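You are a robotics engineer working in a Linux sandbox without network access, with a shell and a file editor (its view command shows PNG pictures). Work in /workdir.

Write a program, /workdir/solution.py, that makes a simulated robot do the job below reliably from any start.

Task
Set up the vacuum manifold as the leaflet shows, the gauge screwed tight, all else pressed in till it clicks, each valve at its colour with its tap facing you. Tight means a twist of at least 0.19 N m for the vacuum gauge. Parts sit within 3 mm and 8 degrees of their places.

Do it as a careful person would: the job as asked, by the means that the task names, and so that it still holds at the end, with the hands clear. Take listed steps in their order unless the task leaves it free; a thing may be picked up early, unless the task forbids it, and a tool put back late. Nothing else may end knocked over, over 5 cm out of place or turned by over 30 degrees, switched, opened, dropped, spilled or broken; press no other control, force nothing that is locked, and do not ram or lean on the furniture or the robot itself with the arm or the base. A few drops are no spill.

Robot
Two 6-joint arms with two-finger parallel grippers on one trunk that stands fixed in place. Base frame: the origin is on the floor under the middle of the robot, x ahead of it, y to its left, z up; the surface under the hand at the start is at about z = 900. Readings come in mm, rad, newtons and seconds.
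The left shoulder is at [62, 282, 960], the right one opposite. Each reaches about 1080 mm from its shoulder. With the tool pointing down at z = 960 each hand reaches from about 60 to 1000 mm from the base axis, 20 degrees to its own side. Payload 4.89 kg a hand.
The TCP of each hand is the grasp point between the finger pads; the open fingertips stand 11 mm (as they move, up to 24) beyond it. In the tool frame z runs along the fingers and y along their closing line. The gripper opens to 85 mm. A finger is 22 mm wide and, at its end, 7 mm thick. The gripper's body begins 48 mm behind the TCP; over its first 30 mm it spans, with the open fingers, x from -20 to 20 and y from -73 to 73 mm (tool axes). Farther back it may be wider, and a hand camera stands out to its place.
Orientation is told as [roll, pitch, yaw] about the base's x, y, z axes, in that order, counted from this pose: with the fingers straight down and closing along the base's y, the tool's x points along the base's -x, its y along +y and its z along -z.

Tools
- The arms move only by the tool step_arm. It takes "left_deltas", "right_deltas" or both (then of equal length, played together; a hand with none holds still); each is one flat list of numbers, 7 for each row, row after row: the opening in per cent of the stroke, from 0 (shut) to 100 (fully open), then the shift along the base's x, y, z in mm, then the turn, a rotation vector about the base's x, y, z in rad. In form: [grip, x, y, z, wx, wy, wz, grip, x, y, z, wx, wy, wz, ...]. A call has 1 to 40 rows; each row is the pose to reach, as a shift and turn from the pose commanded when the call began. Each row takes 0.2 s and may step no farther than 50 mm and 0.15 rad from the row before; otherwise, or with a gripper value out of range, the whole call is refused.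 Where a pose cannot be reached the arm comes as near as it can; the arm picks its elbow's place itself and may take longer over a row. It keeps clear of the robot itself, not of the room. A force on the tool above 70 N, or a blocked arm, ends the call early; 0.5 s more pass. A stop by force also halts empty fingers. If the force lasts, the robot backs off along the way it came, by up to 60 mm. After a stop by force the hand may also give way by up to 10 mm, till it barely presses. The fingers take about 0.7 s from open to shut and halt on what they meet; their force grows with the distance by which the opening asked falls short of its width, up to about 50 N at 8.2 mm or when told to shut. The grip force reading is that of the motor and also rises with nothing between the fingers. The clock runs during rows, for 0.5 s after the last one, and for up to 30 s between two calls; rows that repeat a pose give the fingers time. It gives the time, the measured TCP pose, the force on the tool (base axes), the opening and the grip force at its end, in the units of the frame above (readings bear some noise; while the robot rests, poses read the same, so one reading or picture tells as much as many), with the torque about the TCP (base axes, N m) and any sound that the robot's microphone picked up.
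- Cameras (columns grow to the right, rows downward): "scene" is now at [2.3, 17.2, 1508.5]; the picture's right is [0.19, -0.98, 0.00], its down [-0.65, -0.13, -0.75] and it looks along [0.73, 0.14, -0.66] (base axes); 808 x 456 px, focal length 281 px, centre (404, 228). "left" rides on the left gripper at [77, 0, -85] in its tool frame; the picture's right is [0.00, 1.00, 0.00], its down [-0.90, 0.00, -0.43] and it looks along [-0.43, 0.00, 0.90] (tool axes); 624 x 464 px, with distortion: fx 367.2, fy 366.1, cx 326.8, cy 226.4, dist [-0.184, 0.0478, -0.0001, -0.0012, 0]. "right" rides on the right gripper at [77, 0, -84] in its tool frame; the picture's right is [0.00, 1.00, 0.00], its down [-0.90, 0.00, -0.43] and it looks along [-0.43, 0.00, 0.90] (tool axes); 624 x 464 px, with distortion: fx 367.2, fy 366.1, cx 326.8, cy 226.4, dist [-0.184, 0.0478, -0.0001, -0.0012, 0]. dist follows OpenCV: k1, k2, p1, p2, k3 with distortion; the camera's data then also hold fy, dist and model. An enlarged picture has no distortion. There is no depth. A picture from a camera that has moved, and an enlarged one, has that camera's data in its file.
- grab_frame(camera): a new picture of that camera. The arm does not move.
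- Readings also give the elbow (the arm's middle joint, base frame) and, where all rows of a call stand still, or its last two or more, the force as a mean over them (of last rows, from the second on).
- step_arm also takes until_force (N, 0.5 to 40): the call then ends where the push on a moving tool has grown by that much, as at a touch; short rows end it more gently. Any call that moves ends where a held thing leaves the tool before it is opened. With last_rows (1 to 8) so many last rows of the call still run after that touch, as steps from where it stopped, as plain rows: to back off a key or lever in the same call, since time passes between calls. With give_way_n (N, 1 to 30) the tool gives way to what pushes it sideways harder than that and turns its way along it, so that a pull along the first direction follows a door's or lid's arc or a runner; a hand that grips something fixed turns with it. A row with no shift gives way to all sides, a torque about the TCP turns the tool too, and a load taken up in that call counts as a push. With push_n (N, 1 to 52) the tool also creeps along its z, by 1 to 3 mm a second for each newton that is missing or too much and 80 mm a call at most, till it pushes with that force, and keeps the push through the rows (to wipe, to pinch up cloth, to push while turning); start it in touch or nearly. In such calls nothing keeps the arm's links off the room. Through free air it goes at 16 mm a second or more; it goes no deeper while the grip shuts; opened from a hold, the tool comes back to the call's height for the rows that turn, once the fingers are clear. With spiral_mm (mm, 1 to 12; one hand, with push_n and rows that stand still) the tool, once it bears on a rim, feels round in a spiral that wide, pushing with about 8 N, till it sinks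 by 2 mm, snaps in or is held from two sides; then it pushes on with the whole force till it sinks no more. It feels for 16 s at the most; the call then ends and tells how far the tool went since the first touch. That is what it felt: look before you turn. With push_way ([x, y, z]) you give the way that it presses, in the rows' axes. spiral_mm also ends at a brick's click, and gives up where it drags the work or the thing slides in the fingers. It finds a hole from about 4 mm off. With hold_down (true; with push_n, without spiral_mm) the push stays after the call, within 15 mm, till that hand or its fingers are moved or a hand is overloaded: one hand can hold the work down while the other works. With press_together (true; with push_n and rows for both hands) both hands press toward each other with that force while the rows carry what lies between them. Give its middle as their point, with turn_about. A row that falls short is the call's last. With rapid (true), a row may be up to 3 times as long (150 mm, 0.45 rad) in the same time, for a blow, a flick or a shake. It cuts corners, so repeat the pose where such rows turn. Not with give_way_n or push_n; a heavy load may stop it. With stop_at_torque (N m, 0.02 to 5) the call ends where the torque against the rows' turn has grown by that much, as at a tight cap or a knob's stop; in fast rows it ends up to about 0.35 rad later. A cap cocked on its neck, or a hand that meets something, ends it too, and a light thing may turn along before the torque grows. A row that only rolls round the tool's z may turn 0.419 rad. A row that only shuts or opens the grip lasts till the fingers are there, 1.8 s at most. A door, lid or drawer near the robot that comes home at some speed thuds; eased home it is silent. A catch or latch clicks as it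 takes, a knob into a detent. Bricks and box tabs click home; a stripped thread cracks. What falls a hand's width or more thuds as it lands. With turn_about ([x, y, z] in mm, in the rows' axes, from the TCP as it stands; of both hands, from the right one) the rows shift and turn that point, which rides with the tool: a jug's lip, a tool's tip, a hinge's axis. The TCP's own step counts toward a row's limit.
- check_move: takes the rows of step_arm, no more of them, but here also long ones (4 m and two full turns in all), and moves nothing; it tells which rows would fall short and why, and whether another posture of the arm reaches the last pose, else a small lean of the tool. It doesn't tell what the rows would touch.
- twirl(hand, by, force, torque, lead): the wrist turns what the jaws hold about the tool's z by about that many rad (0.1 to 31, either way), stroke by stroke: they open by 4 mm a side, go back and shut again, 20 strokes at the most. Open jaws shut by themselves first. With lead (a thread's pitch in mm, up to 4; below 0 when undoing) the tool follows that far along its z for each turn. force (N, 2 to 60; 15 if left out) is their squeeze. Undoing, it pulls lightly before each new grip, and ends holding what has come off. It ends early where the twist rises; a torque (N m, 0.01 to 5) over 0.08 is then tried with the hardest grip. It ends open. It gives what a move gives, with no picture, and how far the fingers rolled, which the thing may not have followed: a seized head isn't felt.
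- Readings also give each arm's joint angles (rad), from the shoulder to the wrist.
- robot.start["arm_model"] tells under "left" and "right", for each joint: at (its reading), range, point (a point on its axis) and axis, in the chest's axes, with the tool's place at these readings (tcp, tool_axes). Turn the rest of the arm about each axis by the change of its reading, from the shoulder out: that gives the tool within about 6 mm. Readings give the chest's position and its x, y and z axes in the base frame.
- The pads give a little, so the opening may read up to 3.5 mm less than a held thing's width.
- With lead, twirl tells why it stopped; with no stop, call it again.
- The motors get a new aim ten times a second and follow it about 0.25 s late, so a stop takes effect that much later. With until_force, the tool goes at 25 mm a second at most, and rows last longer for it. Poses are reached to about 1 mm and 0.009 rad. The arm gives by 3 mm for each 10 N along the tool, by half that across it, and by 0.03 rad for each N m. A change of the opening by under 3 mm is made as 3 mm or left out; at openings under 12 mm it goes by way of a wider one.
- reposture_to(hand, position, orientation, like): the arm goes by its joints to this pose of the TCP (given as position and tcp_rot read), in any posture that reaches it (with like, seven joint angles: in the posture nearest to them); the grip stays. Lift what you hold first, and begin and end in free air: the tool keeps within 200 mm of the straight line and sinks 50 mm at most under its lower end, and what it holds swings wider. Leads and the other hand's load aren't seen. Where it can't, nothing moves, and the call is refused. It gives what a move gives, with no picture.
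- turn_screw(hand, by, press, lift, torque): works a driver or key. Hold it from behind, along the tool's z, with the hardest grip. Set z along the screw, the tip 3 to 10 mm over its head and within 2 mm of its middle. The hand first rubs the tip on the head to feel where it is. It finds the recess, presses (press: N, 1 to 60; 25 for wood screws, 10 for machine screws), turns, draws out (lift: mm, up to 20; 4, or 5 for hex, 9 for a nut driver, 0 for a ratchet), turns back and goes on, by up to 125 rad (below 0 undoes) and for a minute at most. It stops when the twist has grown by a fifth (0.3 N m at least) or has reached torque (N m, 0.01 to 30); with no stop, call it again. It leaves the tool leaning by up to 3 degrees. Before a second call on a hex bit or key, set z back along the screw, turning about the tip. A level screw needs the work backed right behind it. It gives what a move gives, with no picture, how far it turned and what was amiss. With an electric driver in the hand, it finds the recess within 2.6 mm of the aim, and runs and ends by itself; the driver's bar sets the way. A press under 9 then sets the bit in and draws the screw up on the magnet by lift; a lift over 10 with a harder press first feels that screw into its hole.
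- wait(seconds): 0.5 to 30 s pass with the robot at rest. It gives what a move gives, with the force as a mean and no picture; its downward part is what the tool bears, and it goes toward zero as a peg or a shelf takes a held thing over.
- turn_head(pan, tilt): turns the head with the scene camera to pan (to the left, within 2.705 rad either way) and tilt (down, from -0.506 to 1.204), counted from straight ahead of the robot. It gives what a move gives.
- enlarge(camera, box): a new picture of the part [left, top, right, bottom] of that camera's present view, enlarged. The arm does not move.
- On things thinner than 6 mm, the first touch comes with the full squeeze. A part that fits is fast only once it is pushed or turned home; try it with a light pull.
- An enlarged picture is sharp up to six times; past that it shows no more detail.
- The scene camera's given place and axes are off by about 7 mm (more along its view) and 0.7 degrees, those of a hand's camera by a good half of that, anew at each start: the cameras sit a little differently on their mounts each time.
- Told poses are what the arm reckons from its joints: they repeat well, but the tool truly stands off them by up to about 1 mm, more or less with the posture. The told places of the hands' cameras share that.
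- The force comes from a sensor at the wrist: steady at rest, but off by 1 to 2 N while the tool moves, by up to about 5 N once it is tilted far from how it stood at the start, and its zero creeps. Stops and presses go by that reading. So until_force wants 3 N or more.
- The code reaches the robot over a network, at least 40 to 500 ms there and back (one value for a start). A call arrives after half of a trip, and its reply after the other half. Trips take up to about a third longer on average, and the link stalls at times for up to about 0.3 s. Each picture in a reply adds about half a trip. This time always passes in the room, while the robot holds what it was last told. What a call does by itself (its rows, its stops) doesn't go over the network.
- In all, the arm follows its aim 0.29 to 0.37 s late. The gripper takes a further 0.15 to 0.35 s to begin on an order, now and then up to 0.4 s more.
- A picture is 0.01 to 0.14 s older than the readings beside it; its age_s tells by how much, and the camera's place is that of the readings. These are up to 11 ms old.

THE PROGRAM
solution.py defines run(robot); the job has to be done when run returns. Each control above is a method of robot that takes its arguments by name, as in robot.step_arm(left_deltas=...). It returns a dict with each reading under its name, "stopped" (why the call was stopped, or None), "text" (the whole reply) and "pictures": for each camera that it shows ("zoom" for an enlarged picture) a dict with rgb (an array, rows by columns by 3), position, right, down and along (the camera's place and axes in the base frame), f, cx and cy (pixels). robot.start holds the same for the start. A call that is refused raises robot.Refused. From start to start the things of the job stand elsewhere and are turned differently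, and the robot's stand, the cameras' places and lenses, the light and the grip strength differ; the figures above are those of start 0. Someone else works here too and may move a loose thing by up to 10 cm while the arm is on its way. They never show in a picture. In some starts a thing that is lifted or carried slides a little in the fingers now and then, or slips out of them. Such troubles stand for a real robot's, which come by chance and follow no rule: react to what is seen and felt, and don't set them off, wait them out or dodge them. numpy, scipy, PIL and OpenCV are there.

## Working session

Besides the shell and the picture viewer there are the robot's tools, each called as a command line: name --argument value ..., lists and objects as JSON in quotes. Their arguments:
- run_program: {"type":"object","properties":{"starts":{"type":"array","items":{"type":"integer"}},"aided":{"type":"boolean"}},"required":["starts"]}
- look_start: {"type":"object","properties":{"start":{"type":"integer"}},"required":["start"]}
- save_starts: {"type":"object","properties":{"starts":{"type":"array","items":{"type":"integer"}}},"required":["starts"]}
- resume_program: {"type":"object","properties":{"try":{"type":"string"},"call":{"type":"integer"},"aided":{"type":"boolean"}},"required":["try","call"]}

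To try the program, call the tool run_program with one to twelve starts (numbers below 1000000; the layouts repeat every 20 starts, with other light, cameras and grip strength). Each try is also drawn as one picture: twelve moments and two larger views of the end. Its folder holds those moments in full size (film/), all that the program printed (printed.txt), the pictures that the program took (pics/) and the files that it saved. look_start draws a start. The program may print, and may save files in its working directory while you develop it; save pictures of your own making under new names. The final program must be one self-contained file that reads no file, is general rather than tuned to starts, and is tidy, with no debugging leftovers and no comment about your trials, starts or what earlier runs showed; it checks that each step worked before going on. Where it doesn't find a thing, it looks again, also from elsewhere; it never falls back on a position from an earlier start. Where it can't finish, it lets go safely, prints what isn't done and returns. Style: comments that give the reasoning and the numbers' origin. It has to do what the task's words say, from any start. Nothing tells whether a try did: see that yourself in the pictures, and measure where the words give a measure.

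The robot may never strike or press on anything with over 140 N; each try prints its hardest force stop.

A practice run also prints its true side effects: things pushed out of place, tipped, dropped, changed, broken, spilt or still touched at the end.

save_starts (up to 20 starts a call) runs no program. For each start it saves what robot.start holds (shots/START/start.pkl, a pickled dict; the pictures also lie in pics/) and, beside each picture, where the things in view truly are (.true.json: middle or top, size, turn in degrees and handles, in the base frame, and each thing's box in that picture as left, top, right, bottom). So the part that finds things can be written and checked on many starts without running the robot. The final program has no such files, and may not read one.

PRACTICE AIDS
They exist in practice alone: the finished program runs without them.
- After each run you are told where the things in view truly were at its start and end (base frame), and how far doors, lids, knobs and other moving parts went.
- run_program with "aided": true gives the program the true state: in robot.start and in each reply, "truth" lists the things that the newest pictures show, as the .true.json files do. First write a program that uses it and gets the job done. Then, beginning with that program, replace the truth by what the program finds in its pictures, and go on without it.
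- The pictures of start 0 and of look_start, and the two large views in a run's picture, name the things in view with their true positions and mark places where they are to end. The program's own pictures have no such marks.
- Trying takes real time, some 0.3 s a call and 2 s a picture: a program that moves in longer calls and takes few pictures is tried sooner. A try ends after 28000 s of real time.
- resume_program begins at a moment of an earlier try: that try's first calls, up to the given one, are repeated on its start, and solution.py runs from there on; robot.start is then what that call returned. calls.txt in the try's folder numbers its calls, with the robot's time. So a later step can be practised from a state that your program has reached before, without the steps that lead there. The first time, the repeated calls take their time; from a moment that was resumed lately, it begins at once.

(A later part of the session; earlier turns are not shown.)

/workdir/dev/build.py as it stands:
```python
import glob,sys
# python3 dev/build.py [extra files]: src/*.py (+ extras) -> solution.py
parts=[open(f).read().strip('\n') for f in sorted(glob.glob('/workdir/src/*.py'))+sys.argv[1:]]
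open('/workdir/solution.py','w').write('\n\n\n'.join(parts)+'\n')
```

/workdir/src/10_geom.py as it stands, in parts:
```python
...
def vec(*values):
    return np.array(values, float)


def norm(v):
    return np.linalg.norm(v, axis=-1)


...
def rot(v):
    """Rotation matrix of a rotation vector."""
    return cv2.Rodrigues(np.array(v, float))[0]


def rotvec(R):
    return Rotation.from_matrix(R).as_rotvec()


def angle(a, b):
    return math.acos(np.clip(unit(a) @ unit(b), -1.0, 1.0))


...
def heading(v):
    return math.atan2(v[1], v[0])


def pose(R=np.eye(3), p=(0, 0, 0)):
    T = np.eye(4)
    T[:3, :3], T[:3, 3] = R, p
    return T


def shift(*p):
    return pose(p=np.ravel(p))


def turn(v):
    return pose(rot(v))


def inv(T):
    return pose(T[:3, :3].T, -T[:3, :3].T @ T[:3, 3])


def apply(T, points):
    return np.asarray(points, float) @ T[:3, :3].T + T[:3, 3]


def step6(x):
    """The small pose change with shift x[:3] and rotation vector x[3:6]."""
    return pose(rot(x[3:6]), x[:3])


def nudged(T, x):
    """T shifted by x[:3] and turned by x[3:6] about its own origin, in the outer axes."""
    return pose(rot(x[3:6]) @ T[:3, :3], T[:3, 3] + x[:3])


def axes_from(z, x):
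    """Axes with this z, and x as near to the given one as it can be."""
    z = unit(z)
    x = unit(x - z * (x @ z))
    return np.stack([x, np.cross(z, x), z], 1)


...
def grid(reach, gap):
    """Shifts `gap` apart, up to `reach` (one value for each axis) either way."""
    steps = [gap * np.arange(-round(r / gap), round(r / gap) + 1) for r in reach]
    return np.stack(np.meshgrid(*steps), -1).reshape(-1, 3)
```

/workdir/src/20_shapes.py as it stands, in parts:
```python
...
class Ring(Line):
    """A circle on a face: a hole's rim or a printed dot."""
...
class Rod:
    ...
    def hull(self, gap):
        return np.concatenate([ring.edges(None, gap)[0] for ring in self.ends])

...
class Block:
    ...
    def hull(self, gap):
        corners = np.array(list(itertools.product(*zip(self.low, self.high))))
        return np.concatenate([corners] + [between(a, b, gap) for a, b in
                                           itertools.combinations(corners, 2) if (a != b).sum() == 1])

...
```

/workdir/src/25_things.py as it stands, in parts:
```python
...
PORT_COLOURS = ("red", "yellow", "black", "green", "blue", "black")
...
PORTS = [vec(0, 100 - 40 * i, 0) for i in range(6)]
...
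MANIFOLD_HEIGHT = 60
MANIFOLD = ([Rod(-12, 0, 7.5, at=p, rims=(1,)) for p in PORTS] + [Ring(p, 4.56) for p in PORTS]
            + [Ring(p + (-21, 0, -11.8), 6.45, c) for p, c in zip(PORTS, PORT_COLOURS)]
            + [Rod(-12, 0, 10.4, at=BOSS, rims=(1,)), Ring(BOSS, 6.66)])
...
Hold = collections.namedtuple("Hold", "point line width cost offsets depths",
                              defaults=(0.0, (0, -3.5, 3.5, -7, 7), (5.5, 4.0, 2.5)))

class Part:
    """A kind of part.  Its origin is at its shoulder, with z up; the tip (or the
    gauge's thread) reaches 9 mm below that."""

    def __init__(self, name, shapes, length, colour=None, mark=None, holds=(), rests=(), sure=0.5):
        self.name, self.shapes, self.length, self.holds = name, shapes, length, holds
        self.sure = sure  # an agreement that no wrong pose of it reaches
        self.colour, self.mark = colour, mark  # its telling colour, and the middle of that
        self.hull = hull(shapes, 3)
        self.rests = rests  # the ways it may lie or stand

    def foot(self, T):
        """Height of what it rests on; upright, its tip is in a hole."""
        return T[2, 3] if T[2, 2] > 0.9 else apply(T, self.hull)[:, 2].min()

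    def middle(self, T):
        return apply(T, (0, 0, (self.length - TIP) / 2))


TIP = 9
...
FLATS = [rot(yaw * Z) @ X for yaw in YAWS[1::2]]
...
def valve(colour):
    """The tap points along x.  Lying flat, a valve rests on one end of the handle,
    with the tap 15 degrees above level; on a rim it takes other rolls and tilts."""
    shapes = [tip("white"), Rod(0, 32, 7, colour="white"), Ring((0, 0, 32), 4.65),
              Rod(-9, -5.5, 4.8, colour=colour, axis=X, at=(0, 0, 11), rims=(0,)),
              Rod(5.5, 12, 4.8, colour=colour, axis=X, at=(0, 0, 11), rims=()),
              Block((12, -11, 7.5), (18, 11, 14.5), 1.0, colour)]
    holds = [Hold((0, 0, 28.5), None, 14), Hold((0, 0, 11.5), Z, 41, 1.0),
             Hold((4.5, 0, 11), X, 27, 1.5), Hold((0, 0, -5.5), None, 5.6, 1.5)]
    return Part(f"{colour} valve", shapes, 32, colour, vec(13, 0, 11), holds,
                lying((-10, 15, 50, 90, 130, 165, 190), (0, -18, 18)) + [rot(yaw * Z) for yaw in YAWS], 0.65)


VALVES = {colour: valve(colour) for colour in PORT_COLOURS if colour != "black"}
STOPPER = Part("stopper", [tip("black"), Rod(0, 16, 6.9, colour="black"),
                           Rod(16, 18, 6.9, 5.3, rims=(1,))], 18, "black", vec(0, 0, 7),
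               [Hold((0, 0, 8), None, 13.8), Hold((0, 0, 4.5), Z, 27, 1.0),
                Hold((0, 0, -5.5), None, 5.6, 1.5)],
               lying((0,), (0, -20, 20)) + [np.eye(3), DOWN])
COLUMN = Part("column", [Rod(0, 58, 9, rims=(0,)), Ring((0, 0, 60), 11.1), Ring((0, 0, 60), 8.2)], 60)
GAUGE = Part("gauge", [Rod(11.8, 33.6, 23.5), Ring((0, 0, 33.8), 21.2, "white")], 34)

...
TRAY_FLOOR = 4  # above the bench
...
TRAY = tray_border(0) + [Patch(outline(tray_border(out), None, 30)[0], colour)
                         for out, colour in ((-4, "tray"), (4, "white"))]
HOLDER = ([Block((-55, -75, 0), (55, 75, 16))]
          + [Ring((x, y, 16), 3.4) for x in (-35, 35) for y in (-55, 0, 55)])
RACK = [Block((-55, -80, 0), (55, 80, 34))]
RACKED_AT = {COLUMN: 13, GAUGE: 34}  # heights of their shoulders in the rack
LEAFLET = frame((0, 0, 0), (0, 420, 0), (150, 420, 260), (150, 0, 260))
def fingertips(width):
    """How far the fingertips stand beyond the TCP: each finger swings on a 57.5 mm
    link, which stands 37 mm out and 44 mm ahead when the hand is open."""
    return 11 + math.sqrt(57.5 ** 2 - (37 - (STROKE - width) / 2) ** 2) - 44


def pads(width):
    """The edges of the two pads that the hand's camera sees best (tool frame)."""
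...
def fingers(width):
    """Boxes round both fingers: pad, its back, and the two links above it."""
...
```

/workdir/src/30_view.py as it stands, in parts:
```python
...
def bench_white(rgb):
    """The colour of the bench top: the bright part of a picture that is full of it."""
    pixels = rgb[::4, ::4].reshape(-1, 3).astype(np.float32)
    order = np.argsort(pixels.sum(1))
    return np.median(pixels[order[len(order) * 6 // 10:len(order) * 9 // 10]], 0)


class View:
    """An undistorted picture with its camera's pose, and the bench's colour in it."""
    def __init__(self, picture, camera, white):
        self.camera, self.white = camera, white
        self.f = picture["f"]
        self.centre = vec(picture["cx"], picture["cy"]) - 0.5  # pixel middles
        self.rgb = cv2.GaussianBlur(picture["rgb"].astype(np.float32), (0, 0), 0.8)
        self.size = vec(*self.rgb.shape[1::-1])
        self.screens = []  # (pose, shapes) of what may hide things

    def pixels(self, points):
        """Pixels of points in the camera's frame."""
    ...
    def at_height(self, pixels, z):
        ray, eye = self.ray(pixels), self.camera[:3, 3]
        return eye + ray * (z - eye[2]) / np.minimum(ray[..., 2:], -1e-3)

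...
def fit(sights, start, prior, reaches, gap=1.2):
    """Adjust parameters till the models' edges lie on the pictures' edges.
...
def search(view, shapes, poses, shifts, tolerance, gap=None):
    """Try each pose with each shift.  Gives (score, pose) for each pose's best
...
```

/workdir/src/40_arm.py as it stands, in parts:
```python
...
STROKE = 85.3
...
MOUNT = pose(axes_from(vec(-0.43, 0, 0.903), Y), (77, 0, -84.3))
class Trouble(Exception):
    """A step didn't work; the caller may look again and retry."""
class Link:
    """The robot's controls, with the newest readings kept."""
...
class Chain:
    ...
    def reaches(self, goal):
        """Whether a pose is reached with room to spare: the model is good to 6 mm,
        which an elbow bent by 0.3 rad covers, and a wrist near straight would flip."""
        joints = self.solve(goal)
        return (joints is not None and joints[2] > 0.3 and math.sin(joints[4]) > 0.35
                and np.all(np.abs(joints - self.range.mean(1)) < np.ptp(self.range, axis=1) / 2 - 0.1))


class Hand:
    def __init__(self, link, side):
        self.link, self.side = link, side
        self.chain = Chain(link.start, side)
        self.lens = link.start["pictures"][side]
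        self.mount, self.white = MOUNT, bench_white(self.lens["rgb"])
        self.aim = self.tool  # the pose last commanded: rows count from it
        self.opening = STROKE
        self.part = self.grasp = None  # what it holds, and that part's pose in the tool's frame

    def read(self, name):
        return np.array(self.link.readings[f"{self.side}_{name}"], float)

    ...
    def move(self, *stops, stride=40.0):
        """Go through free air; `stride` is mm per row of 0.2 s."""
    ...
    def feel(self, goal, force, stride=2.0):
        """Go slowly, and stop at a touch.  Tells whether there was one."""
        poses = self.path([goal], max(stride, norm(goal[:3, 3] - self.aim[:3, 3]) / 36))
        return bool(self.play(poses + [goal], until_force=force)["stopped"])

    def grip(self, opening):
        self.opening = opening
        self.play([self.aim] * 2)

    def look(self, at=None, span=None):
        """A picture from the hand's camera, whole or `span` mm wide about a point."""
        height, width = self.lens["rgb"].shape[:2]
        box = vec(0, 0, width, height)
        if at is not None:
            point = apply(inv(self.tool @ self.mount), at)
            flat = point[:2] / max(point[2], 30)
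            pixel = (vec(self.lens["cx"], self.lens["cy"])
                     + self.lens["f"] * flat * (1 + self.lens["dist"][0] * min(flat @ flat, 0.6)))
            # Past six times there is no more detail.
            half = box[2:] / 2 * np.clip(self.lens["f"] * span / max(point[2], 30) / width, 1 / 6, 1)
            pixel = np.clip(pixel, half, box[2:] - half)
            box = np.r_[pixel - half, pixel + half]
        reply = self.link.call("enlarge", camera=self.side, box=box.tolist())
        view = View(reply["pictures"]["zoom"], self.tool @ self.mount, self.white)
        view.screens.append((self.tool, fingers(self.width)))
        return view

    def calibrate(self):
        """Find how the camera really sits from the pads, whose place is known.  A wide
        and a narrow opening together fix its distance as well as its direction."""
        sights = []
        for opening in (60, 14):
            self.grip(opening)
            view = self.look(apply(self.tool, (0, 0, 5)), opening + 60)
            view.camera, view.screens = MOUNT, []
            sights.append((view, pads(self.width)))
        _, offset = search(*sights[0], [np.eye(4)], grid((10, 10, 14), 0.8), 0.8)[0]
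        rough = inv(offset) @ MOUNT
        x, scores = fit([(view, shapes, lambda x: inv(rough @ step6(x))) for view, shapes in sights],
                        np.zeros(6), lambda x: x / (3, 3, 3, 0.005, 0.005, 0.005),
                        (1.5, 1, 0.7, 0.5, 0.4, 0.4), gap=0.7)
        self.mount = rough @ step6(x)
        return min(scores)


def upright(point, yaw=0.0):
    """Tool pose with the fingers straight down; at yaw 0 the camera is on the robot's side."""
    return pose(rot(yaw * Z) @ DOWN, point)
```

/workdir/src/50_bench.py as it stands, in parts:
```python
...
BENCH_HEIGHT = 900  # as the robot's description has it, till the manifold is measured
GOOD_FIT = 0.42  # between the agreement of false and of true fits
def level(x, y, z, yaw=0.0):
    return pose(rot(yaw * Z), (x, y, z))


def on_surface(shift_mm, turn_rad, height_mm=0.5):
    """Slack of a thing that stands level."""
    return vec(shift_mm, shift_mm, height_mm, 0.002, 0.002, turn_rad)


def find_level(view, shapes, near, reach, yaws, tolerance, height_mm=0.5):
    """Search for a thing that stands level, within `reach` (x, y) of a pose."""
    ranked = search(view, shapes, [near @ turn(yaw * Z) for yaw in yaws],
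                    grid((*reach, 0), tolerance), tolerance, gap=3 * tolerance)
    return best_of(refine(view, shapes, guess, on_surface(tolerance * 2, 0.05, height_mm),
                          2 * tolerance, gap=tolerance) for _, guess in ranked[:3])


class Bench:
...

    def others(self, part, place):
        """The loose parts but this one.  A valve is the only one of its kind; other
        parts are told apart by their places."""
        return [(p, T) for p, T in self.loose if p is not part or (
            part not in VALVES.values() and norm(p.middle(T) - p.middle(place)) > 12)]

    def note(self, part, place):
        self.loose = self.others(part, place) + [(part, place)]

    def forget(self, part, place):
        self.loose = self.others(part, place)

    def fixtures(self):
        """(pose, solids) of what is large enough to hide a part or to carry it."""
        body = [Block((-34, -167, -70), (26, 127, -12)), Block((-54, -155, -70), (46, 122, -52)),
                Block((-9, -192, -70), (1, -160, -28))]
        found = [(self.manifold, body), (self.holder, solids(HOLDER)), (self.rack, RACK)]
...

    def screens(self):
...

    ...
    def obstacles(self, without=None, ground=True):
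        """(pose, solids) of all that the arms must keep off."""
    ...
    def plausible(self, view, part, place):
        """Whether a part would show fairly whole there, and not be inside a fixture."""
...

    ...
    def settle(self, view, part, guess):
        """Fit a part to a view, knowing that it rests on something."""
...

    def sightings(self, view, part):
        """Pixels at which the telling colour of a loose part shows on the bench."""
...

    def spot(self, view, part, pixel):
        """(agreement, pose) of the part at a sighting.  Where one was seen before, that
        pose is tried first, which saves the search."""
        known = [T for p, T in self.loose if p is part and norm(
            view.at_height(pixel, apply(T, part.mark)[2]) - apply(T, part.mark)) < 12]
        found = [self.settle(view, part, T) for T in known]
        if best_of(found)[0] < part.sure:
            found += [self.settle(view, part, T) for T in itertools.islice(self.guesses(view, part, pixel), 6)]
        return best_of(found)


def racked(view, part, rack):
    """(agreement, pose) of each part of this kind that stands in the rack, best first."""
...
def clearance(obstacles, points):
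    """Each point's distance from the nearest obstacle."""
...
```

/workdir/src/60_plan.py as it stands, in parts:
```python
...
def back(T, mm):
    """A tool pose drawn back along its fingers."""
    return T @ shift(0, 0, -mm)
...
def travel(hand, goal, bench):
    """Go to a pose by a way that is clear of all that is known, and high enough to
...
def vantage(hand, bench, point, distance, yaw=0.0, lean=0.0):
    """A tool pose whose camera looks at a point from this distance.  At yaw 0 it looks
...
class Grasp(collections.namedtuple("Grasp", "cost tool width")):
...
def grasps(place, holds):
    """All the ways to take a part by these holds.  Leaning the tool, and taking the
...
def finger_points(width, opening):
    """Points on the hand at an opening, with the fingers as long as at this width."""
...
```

```bash
cd /workdir && python3 - <<'E'
s=open('src/40_arm.py').read()
a=s.index('    def calibrate(self'); b=s.index('def upright(')
s=s[:a]+'''    def see_pads(self):
        """Find roughly how the camera really sits from the pads, whose place is known.
        A wide and a narrow opening together fix its distance as well as its direction."""
        self.pad_sights = []
        for opening in (14, 60):
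            self.grip(opening)
            view = self.look(apply(self.tool, (0, 0, 5)), opening + 60)
            view.camera, view.screens = self.mount, []
            self.pad_sights.append((view, pads(self.width)))
        _, offset = search(*self.pad_sights[1], [np.eye(4)], grid((10, 10, 14), 0.8), 0.8)[0]
        self.mount = inv(offset) @ self.mount
        self.calibrate([], np.eye(4))

    def calibrate(self, views, manifold):
        """Fit the camera's mount to the pads and to views of the manifold: seen from
        near and far, that fixes the camera's aim, which the pads alone leave open by
        half a degree.  Gives the worst agreement and the manifold's pose."""
        def mount(x):
            return self.mount @ step6(x)

        sights = [(view, shapes, lambda x: inv(mount(x))) for view, shapes in self.pad_sights]
        sights += [(view, MANIFOLD, lambda x, T=view.tool: inv(T @ mount(x)) @ nudged(manifold, x[6:]))
                   for view in views]
        slack = np.r_[3, 3, 3, 0.006, 0.006, 0.006, on_surface(5, 0.02, 5)]
        x, scores = fit(sights, np.zeros(12), lambda x: x / slack, (3, 2, 1.5, 1, 0.7, 0.5, 0.4, 0.4)[
            0 if views else 2:], gap=0.8)
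        self.mount = mount(x)
        return min(scores), nudged(manifold, x[6:])


'''+s[b:]
s=s.replace('''        view.screens.append((self.tool, fingers(self.width)))
''','''        view.tool, view.screens = self.tool, [(self.tool, fingers(self.width))]
''')
s=s.replace('''        self.opening = STROKE
        self.part''','''        self.opening, self.pad_sights = STROKE, []
        self.part''')
open('src/40_arm.py','w').write(s)
s=open('src/30_view.py').read()
s=s.replace('''        self.screens = []  # (pose, shapes) of what may hide things
''','''        self.screens = []  # (pose, shapes) of what may hide things
        self.tool = None  # the pose of the hand that took it
''')
open('src/30_view.py','w').write(s)
E
cat > src/70_scout.py <<'E'
# ---------------------------------------------------------------------------
# Finding things, and finding them again.
# ---------------------------------------------------------------------------
SMALL_TURNS = np.radians(np.arange(-12, 13, 4))
SIDES = (0.0, -0.9, 0.9)  # yaws to look from, one after the other


class Scout:
    """The two hands as eyes.  One works at a time, while the other waits aside."""

    def __init__(self, robot):
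        self.link, self.bench = Link(robot), Bench()
        self.left, self.right = Hand(self.link, "left"), Hand(self.link, "right")

    def park(self, hand):
        """In front of its own shoulder, higher than anything on the bench."""
        place = upright(vec(390, math.copysign(370, hand.chain.points[0][1]), BENCH_HEIGHT + 310))
        if self.bench.tray is None:
            hand.move(place)
        elif norm(hand.aim[:3, 3] - place[:3, 3]) > 5:
            travel(hand, place, self.bench)

    def go(self, hand, goal):
        self.park(self.right if hand is self.left else self.left)
        travel(hand, goal, self.bench)

    def face(self, hand, point, distance, yaw=0.0, lean=0.0):
        self.go(hand, vantage(hand, self.bench, point, distance, yaw, lean))

    def look(self, hand, at=None, span=None):
        """A view that knows what stands in the way of loose parts."""
        view = hand.look(at, span)
        view.screens += self.bench.screens()
        return view

    def find_tray(self):
        """Search the head's picture for the tray, over all of the bench in reach."""
        picture = self.link.start["pictures"]["scene"]
        for pan in (0.0, 0.3, -0.3, None):
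            camera = pose(axes_from(vec(*picture["along"]), vec(*picture["right"])), picture["position"])
            view = View(picture, camera, bench_white(picture["rgb"]))
            score, tray = find_level(view, TRAY, level(750, 0, BENCH_HEIGHT + TRAY_FLOOR), (250, 280),
                                     SMALL_TURNS, 8)
            # This camera is coarse, and the arms hide some of the rim.
            if score > 0.3:
                self.bench.tray = level(*tray[:3, 3], heading(tray[:3, 0]))
                return
            if pan is not None:
                self.park(self.left)
                self.park(self.right)
                self.link.call("turn_head", pan=pan, tilt=0.7)
                picture = self.link.call("grab_frame", camera="scene")["pictures"]["scene"]
        raise Trouble("the tray wasn't found")

    def locate(self, hand, name, shapes, near, reach, span, height_mm=0.5):
        """Find a fixture near a pose on the tray: first in a whole picture, then in an
        enlarged one.  Gives its pose and both views."""
        for yaw in SIDES:
            self.face(hand, near[:3, 3], 360, yaw)
            wide = hand.look()
            wide.white = hand.white = bench_white(wide.rgb)
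            _, place = find_level(wide, shapes, near, reach, SMALL_TURNS, 3, height_mm)
            close = hand.look(place[:3, 3], span)
            score, place = refine(close, shapes, place, on_surface(3, 0.02, height_mm), 2.5, gap=1.5)
            if score > GOOD_FIT:
                return place, wide, close
        raise Trouble(f"the {name} wasn't found")

    def find_manifold(self, hand):
        bench = self.bench
        bench.manifold, _, far = self.locate(hand, "manifold", MANIFOLD, up(bench.tray, MANIFOLD_HEIGHT),
                                             (120, 150), 360, 4.0)
        return far

    def set_up(self, hand):
        """Calibrate a hand's camera; the manifold's height gives the tray's."""
        bench = self.bench
        for _ in range(3):
            self.park(hand)
            hand.see_pads()
            far = self.find_manifold(hand)
            self.face(hand, apply(bench.manifold, (0, -25, 0)), 190)
            score, manifold = hand.calibrate([far, hand.look()], bench.manifold)
            if score > GOOD_FIT:
                bench.manifold, bench.tray[2, 3] = manifold, manifold[2, 3] - MANIFOLD_HEIGHT
                return
        raise Trouble(f"the {hand.side} camera couldn't be calibrated")

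    def fit_tray(self, view):
        score, tray = find_level(view, TRAY, self.bench.tray, (45, 45), np.radians((-3, 0, 3)), 2.5, 0.1)
        if score > GOOD_FIT:
            self.bench.tray = tray

    def find_rack(self):
        """The rack stands in the right half of the tray, with the gauge and the columns."""
        bench = self.bench
        bench.rack, wide, close = self.locate(self.right, "rack", RACK, bench.tray @ shift(0, -280, 0),
                                              (120, 150), 230)
        self.fit_tray(wide)
        self.note_racked(close)

    def note_racked(self, view):
        bench = self.bench
        view.screens.append((bench.rack, RACK))
        bench.loose = [(part, T) for part, T in bench.loose if part not in RACKED_AT]
        bench.loose += [(part, T) for part in RACKED_AT for score, T in racked(view, part, bench.rack)
                        if score > GOOD_FIT]

    def find_leaflet(self):
        """It stands beyond the tray's left end, where the left forearm may meet it."""
        bench = self.bench
        near = bench.tray @ shift(0, 480, -TRAY_FLOOR)
        for yaw in (0.7, 1.1):
            self.face(self.left, apply(near, (80, 80, 100)), 560, yaw, 0.45)
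            score, place = find_level(self.left.look(), LEAFLET, near, (240, 100),
                                      np.radians(np.arange(-10, 31, 2.5)), 5)
            if score > 0.3:
                bench.leaflet = place
                return

    def find_holder(self):
        """The holder lies in the left half of the tray, with most loose parts about it."""
        bench = self.bench
        bench.holder, wide, _ = self.locate(self.left, "holder", HOLDER, bench.tray @ shift(0, 280, 0),
                                            (120, 150), 230)
        self.fit_tray(wide)
        wide.screens += bench.screens()
        self.survey(self.left, wide)

    def wanted(self):
        """The kinds of valves and stoppers that may still lie about."""
        placed = [part for part, _ in self.bench.fitted.values()] + [self.left.part, self.right.part]
        return ([part for part in VALVES.values() if part not in placed]
                + [STOPPER] * (placed.count(STOPPER) < PORT_COLOURS.count("black")))

    def survey(self, hand, wide):
        """Enlarge each patch of a telling colour that no known part accounts for."""
        bench = self.bench
        for part in self.wanted():
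            for pixel in bench.sightings(wide, part):
                if not bench.known(wide, part, pixel):
                    self.inspect(hand, wide.at_height(pixel, bench.floor + 12))

    def inspect(self, hand, point):
        """Bring up to date what is known of the parts in a close-up about a point."""
        bench = self.bench
        view = self.look(hand, point, 120)
        kinds = self.wanted()
        found = [(*bench.spot(view, part, pixel), part) for part in kinds
                 for pixel in bench.sightings(view, part)]
        bench.loose = [(part, T) for part, T in bench.loose
                       if part not in kinds or not bench.plausible(view, part, T)]
        for score, place, part in sorted(found, key=lambda entry: entry[0]):
            if score > GOOD_FIT:
                bench.note(part, place)

    def seek(self, part):
        """The place of a loose part of this kind.  If none is known, look all along the
        tray, then from other sides, for what hides behind the holder or the manifold."""
        bench = self.bench
        if part in RACKED_AT:
            if not bench.places(part):
                self.find_rack()
        else:
            for yaw, (x, y) in itertools.product((0.0, -1.4, 1.4), ((0, 0), (0, 330), (-230, 0), (0, -300))):
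                if bench.places(part):
                    break
                hand = self.left if y >= 0 else self.right
                self.face(hand, apply(bench.tray, (x + 40, y, 0)), 330, yaw)
                self.survey(hand, self.look(hand))
        if not bench.places(part):
            raise Trouble(f"no {part.name} was found")
        return bench.places(part)

    def find_again(self, hand, part, place):
        """Look at a loose part from close by; it may have been moved."""
        bench = self.bench
        if part in RACKED_AT:
            view = self.look(hand, apply(place, (0, 0, part.length)), 110)
            score, found = refine(view, part.shapes, place, vec(3, 3, 0.7, 0.004, 0.004, 0.01), 3)
            bench.forget(part, place)
            if score > GOOD_FIT:
                bench.note(part, found)
        else:
            self.inspect(hand, part.middle(place))
        for found in bench.places(part):
            if norm(part.middle(found) - part.middle(place)) < 25:
                return found
        raise Trouble(f"the {part.name} isn't where it was")

    def check_manifold(self, hand, point):
        """Fit the manifold afresh in this hand's own view, from close by: the errors of
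        the arm and the camera then drop out between the held part and its port."""
        bench = self.bench
        view = hand.look(point, 170)
        view.screens += bench.screens()[len(bench.fixtures()):]
        if hand.part:
            view.screens.append((hand.tool @ hand.grasp, hand.part.shapes))
        about = shift(apply(inv(bench.manifold), point))
        score, found = refine(view, [Moved(shape, inv(about)) for shape in ()] or MANIFOLD, bench.manifold,
                              on_surface(2, 0.003, 0.7), 2.5, gap=0.7)
        if score < GOOD_FIT:
            self.find_manifold(hand)
            raise Trouble("the manifold isn't where it was")
        bench.manifold = found

    def check_load(self, hand):
        """Fit the held part in the hand's own view: it shifts as the fingers shut, and
        it may slide later.  Whatever it does, it stays midway between the pads."""
        part, tool = hand.part, hand.tool
        if hand.width < 1.5:
            hand.part = None
            raise Trouble(f"the {part.name} slipped from the {hand.side} hand")
        place = tool @ hand.grasp
        view = hand.look(part.middle(place), part.length + 50)
        score, found = refine(view, part.shapes, place, vec(2, 2, 2, 0.1, 0.1, 0.1), 3, gap=0.6)
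        if score < GOOD_FIT:
            raise Trouble(f"the {part.name} doesn't sit as it should in the {hand.side} hand")
        hand.grasp = inv(tool) @ found
E
python3 - <<'E'
def sub(f,a,b):
    s=open(f).read(); assert s.count(a)==1,(f,a,s.count(a)); open(f,'w').write(s.replace(a,b))
import os; os.chdir('/workdir')
sub('src/70_scout.py','''        about = shift(apply(inv(bench.manifold), point))
        score, found = refine(view, [Moved(shape, inv(about)) for shape in ()] or MANIFOLD, bench.manifold,
                              on_surface(2, 0.003, 0.7), 2.5, gap=0.7)
''','''        score, found = refine(view, MANIFOLD, bench.manifold, on_surface(2, 0.003, 0.7), 2.5, gap=0.7)
''')
sub('src/50_bench.py','''    def spot(self, view, part, pixel):
        """(agreement, pose) of the part at a sighting.  Where one was seen before, that
        pose is tried first, which saves the search."""
        known = [T for p, T in self.loose if p is part and norm(
            view.at_height(pixel, apply(T, part.mark)[2]) - apply(T, part.mark)) < 12]
        found = [self.settle(view, part, T) for T in known]
''','''    def known(self, view, part, pixel):
        """Poses of the known parts that account for a sighting."""
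        return [T for T in self.places(part)
                if norm(view.at_height(pixel, apply(T, part.mark)[2]) - apply(T, part.mark)) < 14]

    def spot(self, view, part, pixel):
        """(agreement, pose) of the part at a sighting.  Where one was seen before, that
        pose is tried first, which saves the search."""
        found = [self.settle(view, part, T) for T in self.known(view, part, pixel)]
''')
sub('src/50_bench.py','''    def others(self''','''    def places(self, part):
        return [T for p, T in self.loose if p is part]

    def others(self''')
E
cat > src/80_job.py <<'E'
# ---------------------------------------------------------------------------
# The job.
# ---------------------------------------------------------------------------
HOVER = 55  # how far back the hand stops for a last look
TOUCH = 4.0  # N: just above the noise of a moving tool


def pinches(place):
    """Grasps of a lying part by its lower end alone, with the camera on the side of its
    top: they leave the top free for the other hand."""
    return [g for g in grasps(place, [PINCH]) if g.tool[:3, 0] @ place[:3, 2] > 0.99]


def from_above(part, place, line, lean=vec(0, 0, 0)):
    """The tool's pose for a grasp round a part's top, closing along a line."""
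    z = rot(lean) @ -place[:3, 2]
    point = apply(place, (0, 0, part.length - part.bite / 2))
    return pose(axes_from(z, np.cross(line, z)), point - z * (fingertips(part.width) - part.bite / 2))


class Job(Scout):
    def pick(self, hand, part, place, ways):
        """Take a loose part by the best of the grasps that `ways` gives for its pose."""
        bench = self.bench
        for look in range(4):
            grasp = best_grasp(hand, bench, part, place, ways(place))
            if not grasp:
                raise Trouble(f"the {hand.side} hand can't get at the {part.name}")
            hover, hand.opening = back(grasp.tool, HOVER), grasp.opening
            change = inv(hand.aim) @ hover
            if look and norm(change[:3, 3]) < 20 and norm(rotvec(change[:3, :3])) < 0.3:
                break
            self.go(hand, hover)
            place = self.find_again(hand, part, place)
        else:
            raise Trouble(f"the {part.name} looks different each time")
        hand.move(back(grasp.tool, 35), back(grasp.tool, 16), stride=10)
        if hand.feel(grasp.tool, TOUCH):
            if norm(hand.aim[:3, 3] - grasp.tool[:3, 3]) > 2.5:
                raise Trouble(f"the fingers met something beside the {part.name}")
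            hand.move(back(hand.aim, 1))
        hand.grip(0)
        bench.forget(part, place)
        if abs(hand.width - grasp.width + 1) > 3:
            hand.grip(grasp.opening)
            bench.note(part, place)
            raise Trouble(f"the fingers didn't shut on the {part.name} as they should")
        hand.part, hand.grasp = part, inv(hand.tool) @ place
        hand.move(up(hand.aim, 20), up(hand.aim, 60), stride=10)
        self.check_load(hand)

    def let_go(self, hand, by=9):
        """Open a little, and draw back along the fingers."""
        hand.grip(hand.width + by)
        hand.part = None
        hand.move(back(hand.aim, 15), back(hand.aim, HOVER), stride=15)

    def lay_down(self, hand):
        """Lay the held part on the free bench in front of the tray, midway between the
        arms, and turned so that the right wrist can pinch it."""
        bench, part = self.bench, hand.part
        table = bench.floor - TRAY_FLOOR
        points = np.r_[finger_points(hand.width, hand.width + 9), apply(hand.grasp, part.hull)]
        for y, yaw in itertools.product((0, 80, -80), (0, 0.8, -0.8, 1.6, -1.6)):
            tool = turn(yaw * Z) @ hand.aim
            spot = vec(apply(bench.tray, (-225, 0, 0))[0], y, 0)
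            tool = shift((spot - part.middle(tool @ hand.grasp)) * (1, 1, 0)) @ tool
            tool = up(tool, table - apply(tool, points)[:, 2].min())
            place = tool @ hand.grasp
            toward_top = heading(-place[:3, 2])
            if (hand.chain.reaches(tool) and clearance(bench.obstacles(ground=False), apply(tool, points)).min() > 20
                    and all(self.right.chain.reaches(upright(place[:3, 3], toward_top + d)) for d in (-0.3, 0, 0.3))):
                self.go(hand, up(tool, 25))
                hand.feel(up(tool, -1), TOUCH)
                self.let_go(hand)
                bench.note(part, place)
                return self.find_again(hand, part, place)
        raise Trouble(f"there is no free place for the {part.name}")

    def hand_over(self):
        """The right hand holds a part by its lower end; the left takes it round its top.
        Both lean by 45 degrees, so that the wrists and cameras stay apart."""
        giver, taker, part = self.right, self.left, self.right.part
        meeting = vec(apply(self.bench.tray, (-130, 0, 0))[0], 0, self.bench.floor + 170)
        self.go(giver, pose(axes_from(vec(0, 1, -1), vec(0, 1, 1)), meeting))
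        self.check_load(giver)
        place = giver.tool @ giver.grasp
        line = -giver.tool[:3, 1]
        if part in VALVES.values():
            line = max((place[:3, :3] @ flat for flat in FLATS), key=lambda flat: flat @ line)
        tool = from_above(part, place, line)
        taker.opening = part.width + 12
        travel(taker, back(tool, 110), self.bench)
        taker.move(back(tool, 25), stride=20)
        if taker.feel(tool, TOUCH):
            raise Trouble(f"the left hand met the {part.name} too early")
        taker.grip(0)
        if abs(taker.width - part.width + 1) > 2.5:
            taker.grip(part.width + 12)
            raise Trouble(f"the left hand missed the {part.name}")
        taker.part, taker.grasp = part, inv(taker.tool) @ giver.tool @ giver.grasp
        self.let_go(giver, 22)

    def fetch(self, part):
        """Get a valve or stopper into the left hand, held round its top."""
        bench = self.bench
        place = self.seek(part)[0]
        if place[2, 2] > 0.9:
            return self.pick(self.left, part, place, lambda T: [
                Grasp(0, from_above(part, T, T[:3, :3] @ line), part.width) for line in FLATS])
        pinch = best_grasp(self.right, bench, part, place, pinches(place))
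        if not pinch or pinch.cost > 1:
            options = [(best_grasp(hand, bench, part, place, grasps(place, part.holds)), hand)
                       for hand in (self.left, self.right)]
            hand = min(options, key=lambda option: option[0].cost if option[0] else np.inf)[1]
            self.pick(hand, part, place, lambda T: grasps(T, part.holds))
            place = self.lay_down(hand)
        self.pick(self.right, part, place, pinches)
        self.hand_over()

    def seated(self, hand, seat):
        """The tool's pose that puts the held part on a seat (in the manifold's frame).
        All parts but the valves are round, so the tool needn't roll for them."""
        goal = self.bench.manifold @ seat
        if hand.part not in VALVES.values():
            goal = pose(axes_from(goal[:3, 2], (hand.aim @ hand.grasp)[:3, 0]), goal[:3, 3])
        return goal @ inv(hand.grasp)

    def line_up(self, hand, seat, gap=3.0):
        """Hold the part over its seat, with its tip `gap` above the rim."""
        self.go(hand, up(self.seated(hand, seat), TIP + 14))
        self.check_load(hand)
        self.check_manifold(hand, apply(self.bench.manifold, seat[:3, 3]))
        hand.move(up(self.seated(hand, seat), TIP + gap), stride=5)


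def run(robot):
    Job(robot)
E
python3 - <<'E'
def sub(f,a,b):
    s=open(f).read(); assert s.count(a)==1,(f,a,s.count(a)); open(f,'w').write(s.replace(a,b))
import os; os.chdir('/workdir')
s=open('src/25_things.py').read()
a=s.index('class Part:'); b=s.index('    def foot(')
s=s[:a]+'''class Part:
    """A kind of part.  Its origin is at its shoulder, with z up; the tip (or the
    gauge's thread) reaches 9 mm below that."""

    def __init__(self, name, shapes, length, width, bite, colour=None, mark=None, holds=(), rests=(),
                 sure=0.5):
        self.name, self.shapes, self.length, self.holds = name, shapes, length, holds
        self.width, self.bite = width, bite  # between the pads, and how far down they reach
        self.colour, self.mark = colour, mark  # its telling colour, and the middle of that
        self.rests = rests  # the ways it may lie or stand
        self.sure = sure  # an agreement that no wrong pose of it reaches
        self.hull = hull(shapes, 3)

'''+s[b:]
s=s.replace('shapes, 32, colour, vec','shapes, 32, 14, 13, colour, vec').replace('rims=(1,))], 18, "black"','rims=(1,))], 18, 13.8, 11, "black"')
s=s.replace('Ring((0, 0, 60), 8.2)], 60)','Ring((0, 0, 60), 8.2)], 60, 18, 22)').replace('21.2, "white")], 34)','21.2, "white")], 34, 47.6, 18)')
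s=s.replace('''

class Part:''','''# The pinch of a lying part's tip: the pads' edge stays 1.5 mm from the shoulder.
PINCH = Hold((0, 0, -5), None, 5.6, 0.0, (7.5,))


class Part:''')
open('src/25_things.py','w').write(s)
E
cat > dev/wrap.py <<'E'
# ---- development wrapper (not part of the solution) ----
import pickle,time,traceback,sys
np.set_printoptions(precision=2,suppress=True,linewidth=200)
LOG=dict(views=[],fits=[]); N=[0]; DEPTH=[0]; JOB=[None]
def say(*a): print(f"{N[0]:3d} {JOB[0].link.readings['time_s']:6.1f}"+' '*DEPTH[0],*a,flush=True)
_call=Link.call
def call(self,name,**k):
    r=_call(self,name,**k); N[0]+=1
    if r.get('stopped') or 'heard' in r['text']:
        h='left' if 'left_deltas' in k or k.get('hand')=='left' else 'right'
        say('  .',name,h,(r.get('stopped') or '')[:90],[l for l in r['text'].split('\n') if 'heard' in l],r[h+'_position'],r[h+'_wrist_force'])
    return r
Link.call=call
_look=Hand.look
def look(self,at=None,span=None):
    v=_look(self,at,span); v.n=N[0]; LOG['views'].append(dict(n=v.n,side=self.side,tool=v.tool,camera=v.camera,white=v.white,width=self.width,truth=self.link.readings.get('truth'))); return v
Hand.look=look
def nameof(shapes):
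    for k,p in [(p.name,p.shapes) for p in [*VALVES.values(),STOPPER,COLUMN,GAUGE]]+[('manifold',MANIFOLD),('tray',TRAY),('holder',HOLDER),('rack',RACK),('leaflet',LEAFLET)]:
        if p is shapes: return k
_refine=refine
def refine(view,shapes,guess,*a,**k):
    s,T=_refine(view,shapes,guess,*a,**k)
    who=sys._getframe(1).f_code.co_name
    LOG['fits'].append(dict(n=getattr(view,'n',0),name=nameof(shapes),score=s,T=T,guess=guess,who=who,camera=view.camera,screens=[(P,[dict(t=type(x).__name__,**x.__dict__) if isinstance(x,Block) else None for x in sh]) for P,sh in view.screens]))
    if who not in ('settle','racked','<genexpr>'):
        say('  fit',who,nameof(shapes),f'{s:.2f}',T[:3,3],'d',T[:3,3]-guess[:3,3],np.degrees(rotvec(T[:3,:3]@guess[:3,:3].T)).round(1))
    return s,T
def traced(cls,name,show=None):
    f=getattr(cls,name)
    def g(self,*a,**k):
        say(name,*[getattr(x,'side',getattr(x,'name',x if isinstance(x,(str,int)) else '')) for x in a]); DEPTH[0]+=1
        try: r=f(self,*a,**k)
        except Trouble as e:
            if not getattr(e,'said',0): say('!!',e); e.said=1
            raise
        finally: DEPTH[0]-=1
        if show: show(self,r,*a)
        return r
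    setattr(cls,name,g)
def desc(p,T): return f"{p.name[:3]}{np.round(p.middle(T)).astype(int)}t{math.degrees(angle(T[:3,2],Z)):.0f}"
for n_ in 'set_up find_rack find_holder seek pick lay_down hand_over fetch line_up find_manifold press_in screw_in recover fit_part fit_column fit_gauge'.split():
    if hasattr(Job,n_): traced(Job,n_)
traced(Job,'find_leaflet',lambda s,r:say('  leaflet',None if s.bench.leaflet is None else (s.bench.leaflet[:3,3],round(math.degrees(heading(s.bench.leaflet[:3,0])),1))))
_spot=Bench.spot
def spot(self,view,part,pixel):
    s,T=_spot(self,view,part,pixel); say('  spot',f'{s:.2f}',part.name if T is None else desc(part,T)); return s,T
Bench.spot=spot
_cal=Hand.calibrate
def cal(self,views,m):
    r=_cal(self,views,m); d=inv(MOUNT)@self.mount; say('  cal',f'{r[0]:.2f}',d[:3,3],np.degrees(rotvec(d[:3,:3])),r[1][:3,3]); return r
Hand.calibrate=cal
_bg=best_grasp
def best_grasp(hand,bench,part,place,c):
    t=time.process_time(); g=_bg(hand,bench,part,place,c)
    say('  grasp',hand.side,None if not g else f"c{g.cost:.2f} w{g.width} lean{math.degrees(angle(g.tool[:3,2],-Z)):.0f} yaw{math.degrees(heading(-g.tool[:3,0])):.0f} {g.tool[:3,3]}",f'{time.process_time()-t:.1f}s'); return g
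_cl=Scout.check_load
def cl(self,hand):
    _cl(self,hand); say('  load',f'w{hand.width}',hand.grasp[:3,3],'axis',hand.grasp[:3,2],'tap',hand.grasp[:3,0])
Scout.check_load=cl
PARTS={p.name:p for p in [*VALVES.values(),STOPPER,COLUMN,GAUGE]}
def dump(job,name='state.pkl'):
    b=job.bench
    pickle.dump(dict(start={k:v for k,v in job.link.start.items() if k!='truth'},n=N[0],bench={k:getattr(b,k) for k in 'tray manifold holder rack leaflet'.split()},loose=[(p.name,T) for p,T in b.loose],fitted={k:(p.name,T) for k,(p,T) in b.fitted.items()},
        hands={h.side:dict(mount=h.mount,white=h.white,aim=h.aim,opening=h.opening,part=h.part and h.part.name,grasp=h.grasp) for h in (job.left,job.right)}),open(name,'wb')); say('dumped',name)
def restore(robot,path):
    d=pickle.load(open(path,'rb')); now=robot.start
    class R_:
        start=d['start']
        def __getattr__(s,k): return getattr(robot,k)
    job=Job(R_()); job.link.readings.update(now); JOB[0]=job; N[0]=d['n']; job.bench.__dict__.update(d['bench'])
    job.bench.loose=[(PARTS[n],T) for n,T in d['loose']]; job.bench.fitted={k:(PARTS[n],T) for k,(n,T) in d['fitted'].items()}
    for h in (job.left,job.right): h.__dict__.update(d['hands'][h.side]); h.part=PARTS.get(h.part)
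    return job
_init=Scout.__init__
def init(self,robot): _init(self,robot); JOB[0]=self
Scout.__init__=init
_run=run
def main(robot): _run(robot)
def run(robot):
    try: main(robot)
    except Exception: traceback.print_exc(file=sys.stdout)
    pickle.dump(LOG,open('dbg.pkl','wb')); print('cpu',round(time.process_time()))
E
cat > dev/x1.py <<'E'
def main(robot):
    j=Job(robot); j.find_tray(); say(j.bench.tray[:3,3])
    j.set_up(j.right); j.find_rack(); j.set_up(j.left); j.find_leaflet(); j.find_holder()
    say([desc(p,T) for p,T in j.bench.loose]); dump(j,'s0.pkl')
    j.fetch(STOPPER); dump(j,'s1.pkl')
    j.line_up(j.left,shift(PORTS[2])); dump(j,'s2.pkl')
E
python3 dev/build.py dev/wrap.py dev/x1.py && python3 -c "import solution"
```

```text
(no output)
```

run_program --starts '[0]'

```text
start 0: the program ran to its end; ended at 169 s after 75 calls; force stops 0; side effects: vac stopper2 is still touched; picture: runs/012_start0/film.png
truly, at the start (base frame, mm): vacuum gauge middle [657.0, -248.0, 950.0], turned -90.0 degrees; luer stopper middle [635.0, 515.0, 911.0], turned 25.0 degrees; luer stopper middle [709.0, 73.0, 911.0], turned -106.0 degrees; red luer valve middle [661.0, 306.0, 912.0], turned -45.0 degrees; yellow luer valve middle [617.0, 465.0, 931.0], turned -90.0 degrees; green luer valve middle [687.0, 465.0, 931.0], turned -90.0 degrees; blue luer valve middle [557.0, 349.0, 912.0], turned 72.0 degrees; binding column middle [622.0, -140.0, 942.0], turned -90.0 degrees; binding column middle [622.0, -190.0, 942.0], turned -90.0 degrees; binding column middle [692.0, -140.0, 942.0], turned -90.0 degrees; binding column middle [692.0, -190.0, 942.0], turned -90.0 degrees; vacuum manifold middle [607.0, 108.0, 934.0],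 turned -90.0 degrees; valve holder middle [657.0, 410.0, 912.0], turned -90.0 degrees; manifold tray middle [657.0, 110.0, 906.0], turned -90.0 degrees
truly, at the end (base frame, mm): vacuum gauge middle [657.0, -248.0, 950.0], turned -90.0 degrees; luer stopper middle [635.0, 515.0, 911.0], turned 5.0 degrees; luer stopper middle [611.0, 166.0, 979.0], turned -105.0 degrees; red luer valve middle [661.0, 306.0, 912.0], turned -45.0 degrees; yellow luer valve middle [617.0, 465.0, 931.0], turned -90.0 degrees; green luer valve middle [687.0, 465.0, 931.0], turned -90.0 degrees; blue luer valve middle [557.0, 349.0, 912.0], turned 72.0 degrees; binding column middle [622.0, -140.0, 942.0], turned -90.0 degrees; binding column middle [622.0, -190.0, 942.0], turned -90.0 degrees; binding column middle [692.0, -140.0, 942.0], turned -90.0 degrees; binding column middle [692.0, -190.0, 942.0], turned -90.0 degrees; vacuum manifold middle [607.0, 108.0, 934.0], turned -90.0 degrees; manifold tray middle [657.0, 110.0, 906.0], turned -90.0 degrees; valve holder middle [657.0, 410.0, 912.0], turned -90.0 degrees; column holder middle [657.0, -190.0, 921.0], turned -90.0 degrees; conical flask middle [965.0, 375.0, 987.0], turned 95.0 degrees
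truly, parts that move: rear unit fourth drawer slides from 0 (shut) to 300 (open) mm: 0 at the start, 0 to 0 on the way, 0 at the end
.8    spot 0.76 red[664 303 911]t91
 40   56.8    spot 0.15 sto[653 304 915]t115
 40   56.8    spot 0.22 sto[666 315 913]t62
 41   56.8    spot 0.77 red[664 303 911]t91
 41   56.8    spot 0.15 sto[654 303 912]t73
 42   56.8    spot 0.19 sto[609 248 966]t174
 42   56.8    spot 0.19 sto[609 209 966]t174
 42   56.8 ['col[ 693 -141  942]t0', 'col[ 622 -140  942]t0', 'col[ 692 -191  942]t0', 'col[ 622 -191  942]t0', 'gau[ 658 -249  950]t0', 'gre[693 465 931]t1', 'blu[559 354 911]t92', 'sto[710  74 911]t90', 'yel[623 465 931]t1', 'sto[635 515 911]t89', 'red[664 303 911]t91']
 42   56.8 dumped s0.pkl
 42   56.8 fetch stopper
 42   56.8  seek stopper
 42   56.8    grasp right c1.24 w5.6 lean0 yaw-108 [704.65  57.3  931.14] 0.0s
 42   56.8    grasp left c0.58 w13.8 lean0 yaw72 [710.87  76.84 931.24] 0.1s
 42   56.8    grasp right c0.58 w13.8 lean0 yaw72 [710.87  76.84 931.24] 0.1s
 42   56.8  pick left stopper  
 42   56.8     grasp left c0.58 w13.8 lean0 yaw72 [710.87  76.84 931.24] 0.1s
 44   90.8     spot 0.58 sto[709  74 911]t90
 44   90.8     spot 0.58 sto[709  74 911]t90
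 44   90.8     grasp left c0.45 w13.8 lean0 yaw72 [710.14  77.06 931.26] 0.1s
 49  101.8     fit check_load stopper 0.42 [707.9   70.7  968.85] d [ 0.72  1.26 -1.57] [ 0.4 -0.1 -1.2]
 49  101.8     load w14.0 [ 6.67 -0.17 22.55] axis [-1.   -0.02 -0.01] tap [-0.02  1.   -0.  ]
 49  101.8  lay_down left
 54  114.4     spot 0.65 sto[433  -2 907]t90
 54  114.4     spot 0.14 sto[500  22 911]t116
 54  114.4  pick right stopper  
 54  114.4     grasp right c0.79 w5.6 lean0 yaw-108 [428.23 -17.79 925.71] 0.0s
 57  124.2     spot 0.70 sto[433  -2 907]t89
 57  124.2     grasp right c0.60 w5.6 lean0 yaw-108 [427.59 -18.29 925.55] 0.0s
 62  135.3     fit check_load stopper 0.62 [431.59  -6.12 968.67] d [0.37 0.6  1.56] [-1.8  0.6  0.1]
 62  135.3     load w5.7 [13.04  0.04 16.83] axis [1.   0.   0.01] tap [ 0. -1. -0.]
 62  135.3  hand_over
 64  139.2     fit check_load stopper 0.63 [ 528.01   21.75 1070.67] d [ 0.05  0.14 -0.37] [ 0.  -0.2  0.2]
 64  139.2     load w5.7 [12.88  0.09 17.2 ] axis [ 1.   -0.    0.01] tap [-0. -1. -0.]
 70  157.3 dumped s1.pkl
 70  157.3 line_up left 
 73  164.6    fit check_load stopper 0.61 [611.82 164.62 988.43] d [ 0.06 -0.86  1.27] [-0.1 -0.2 -0. ]
 73  164.6    load w13.5 [ 1.08 -0.   30.47] axis [-0.  0. -1.] tap [-0.  1.  0.]
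 74  164.6    fit check_manifold manifold 0.66 [611.11 145.55 964.09] d [-0.39  0.3   0.37] [-0.   0.1  0. ]
 75  168.3 dumped s2.pkl
cpu 28
```

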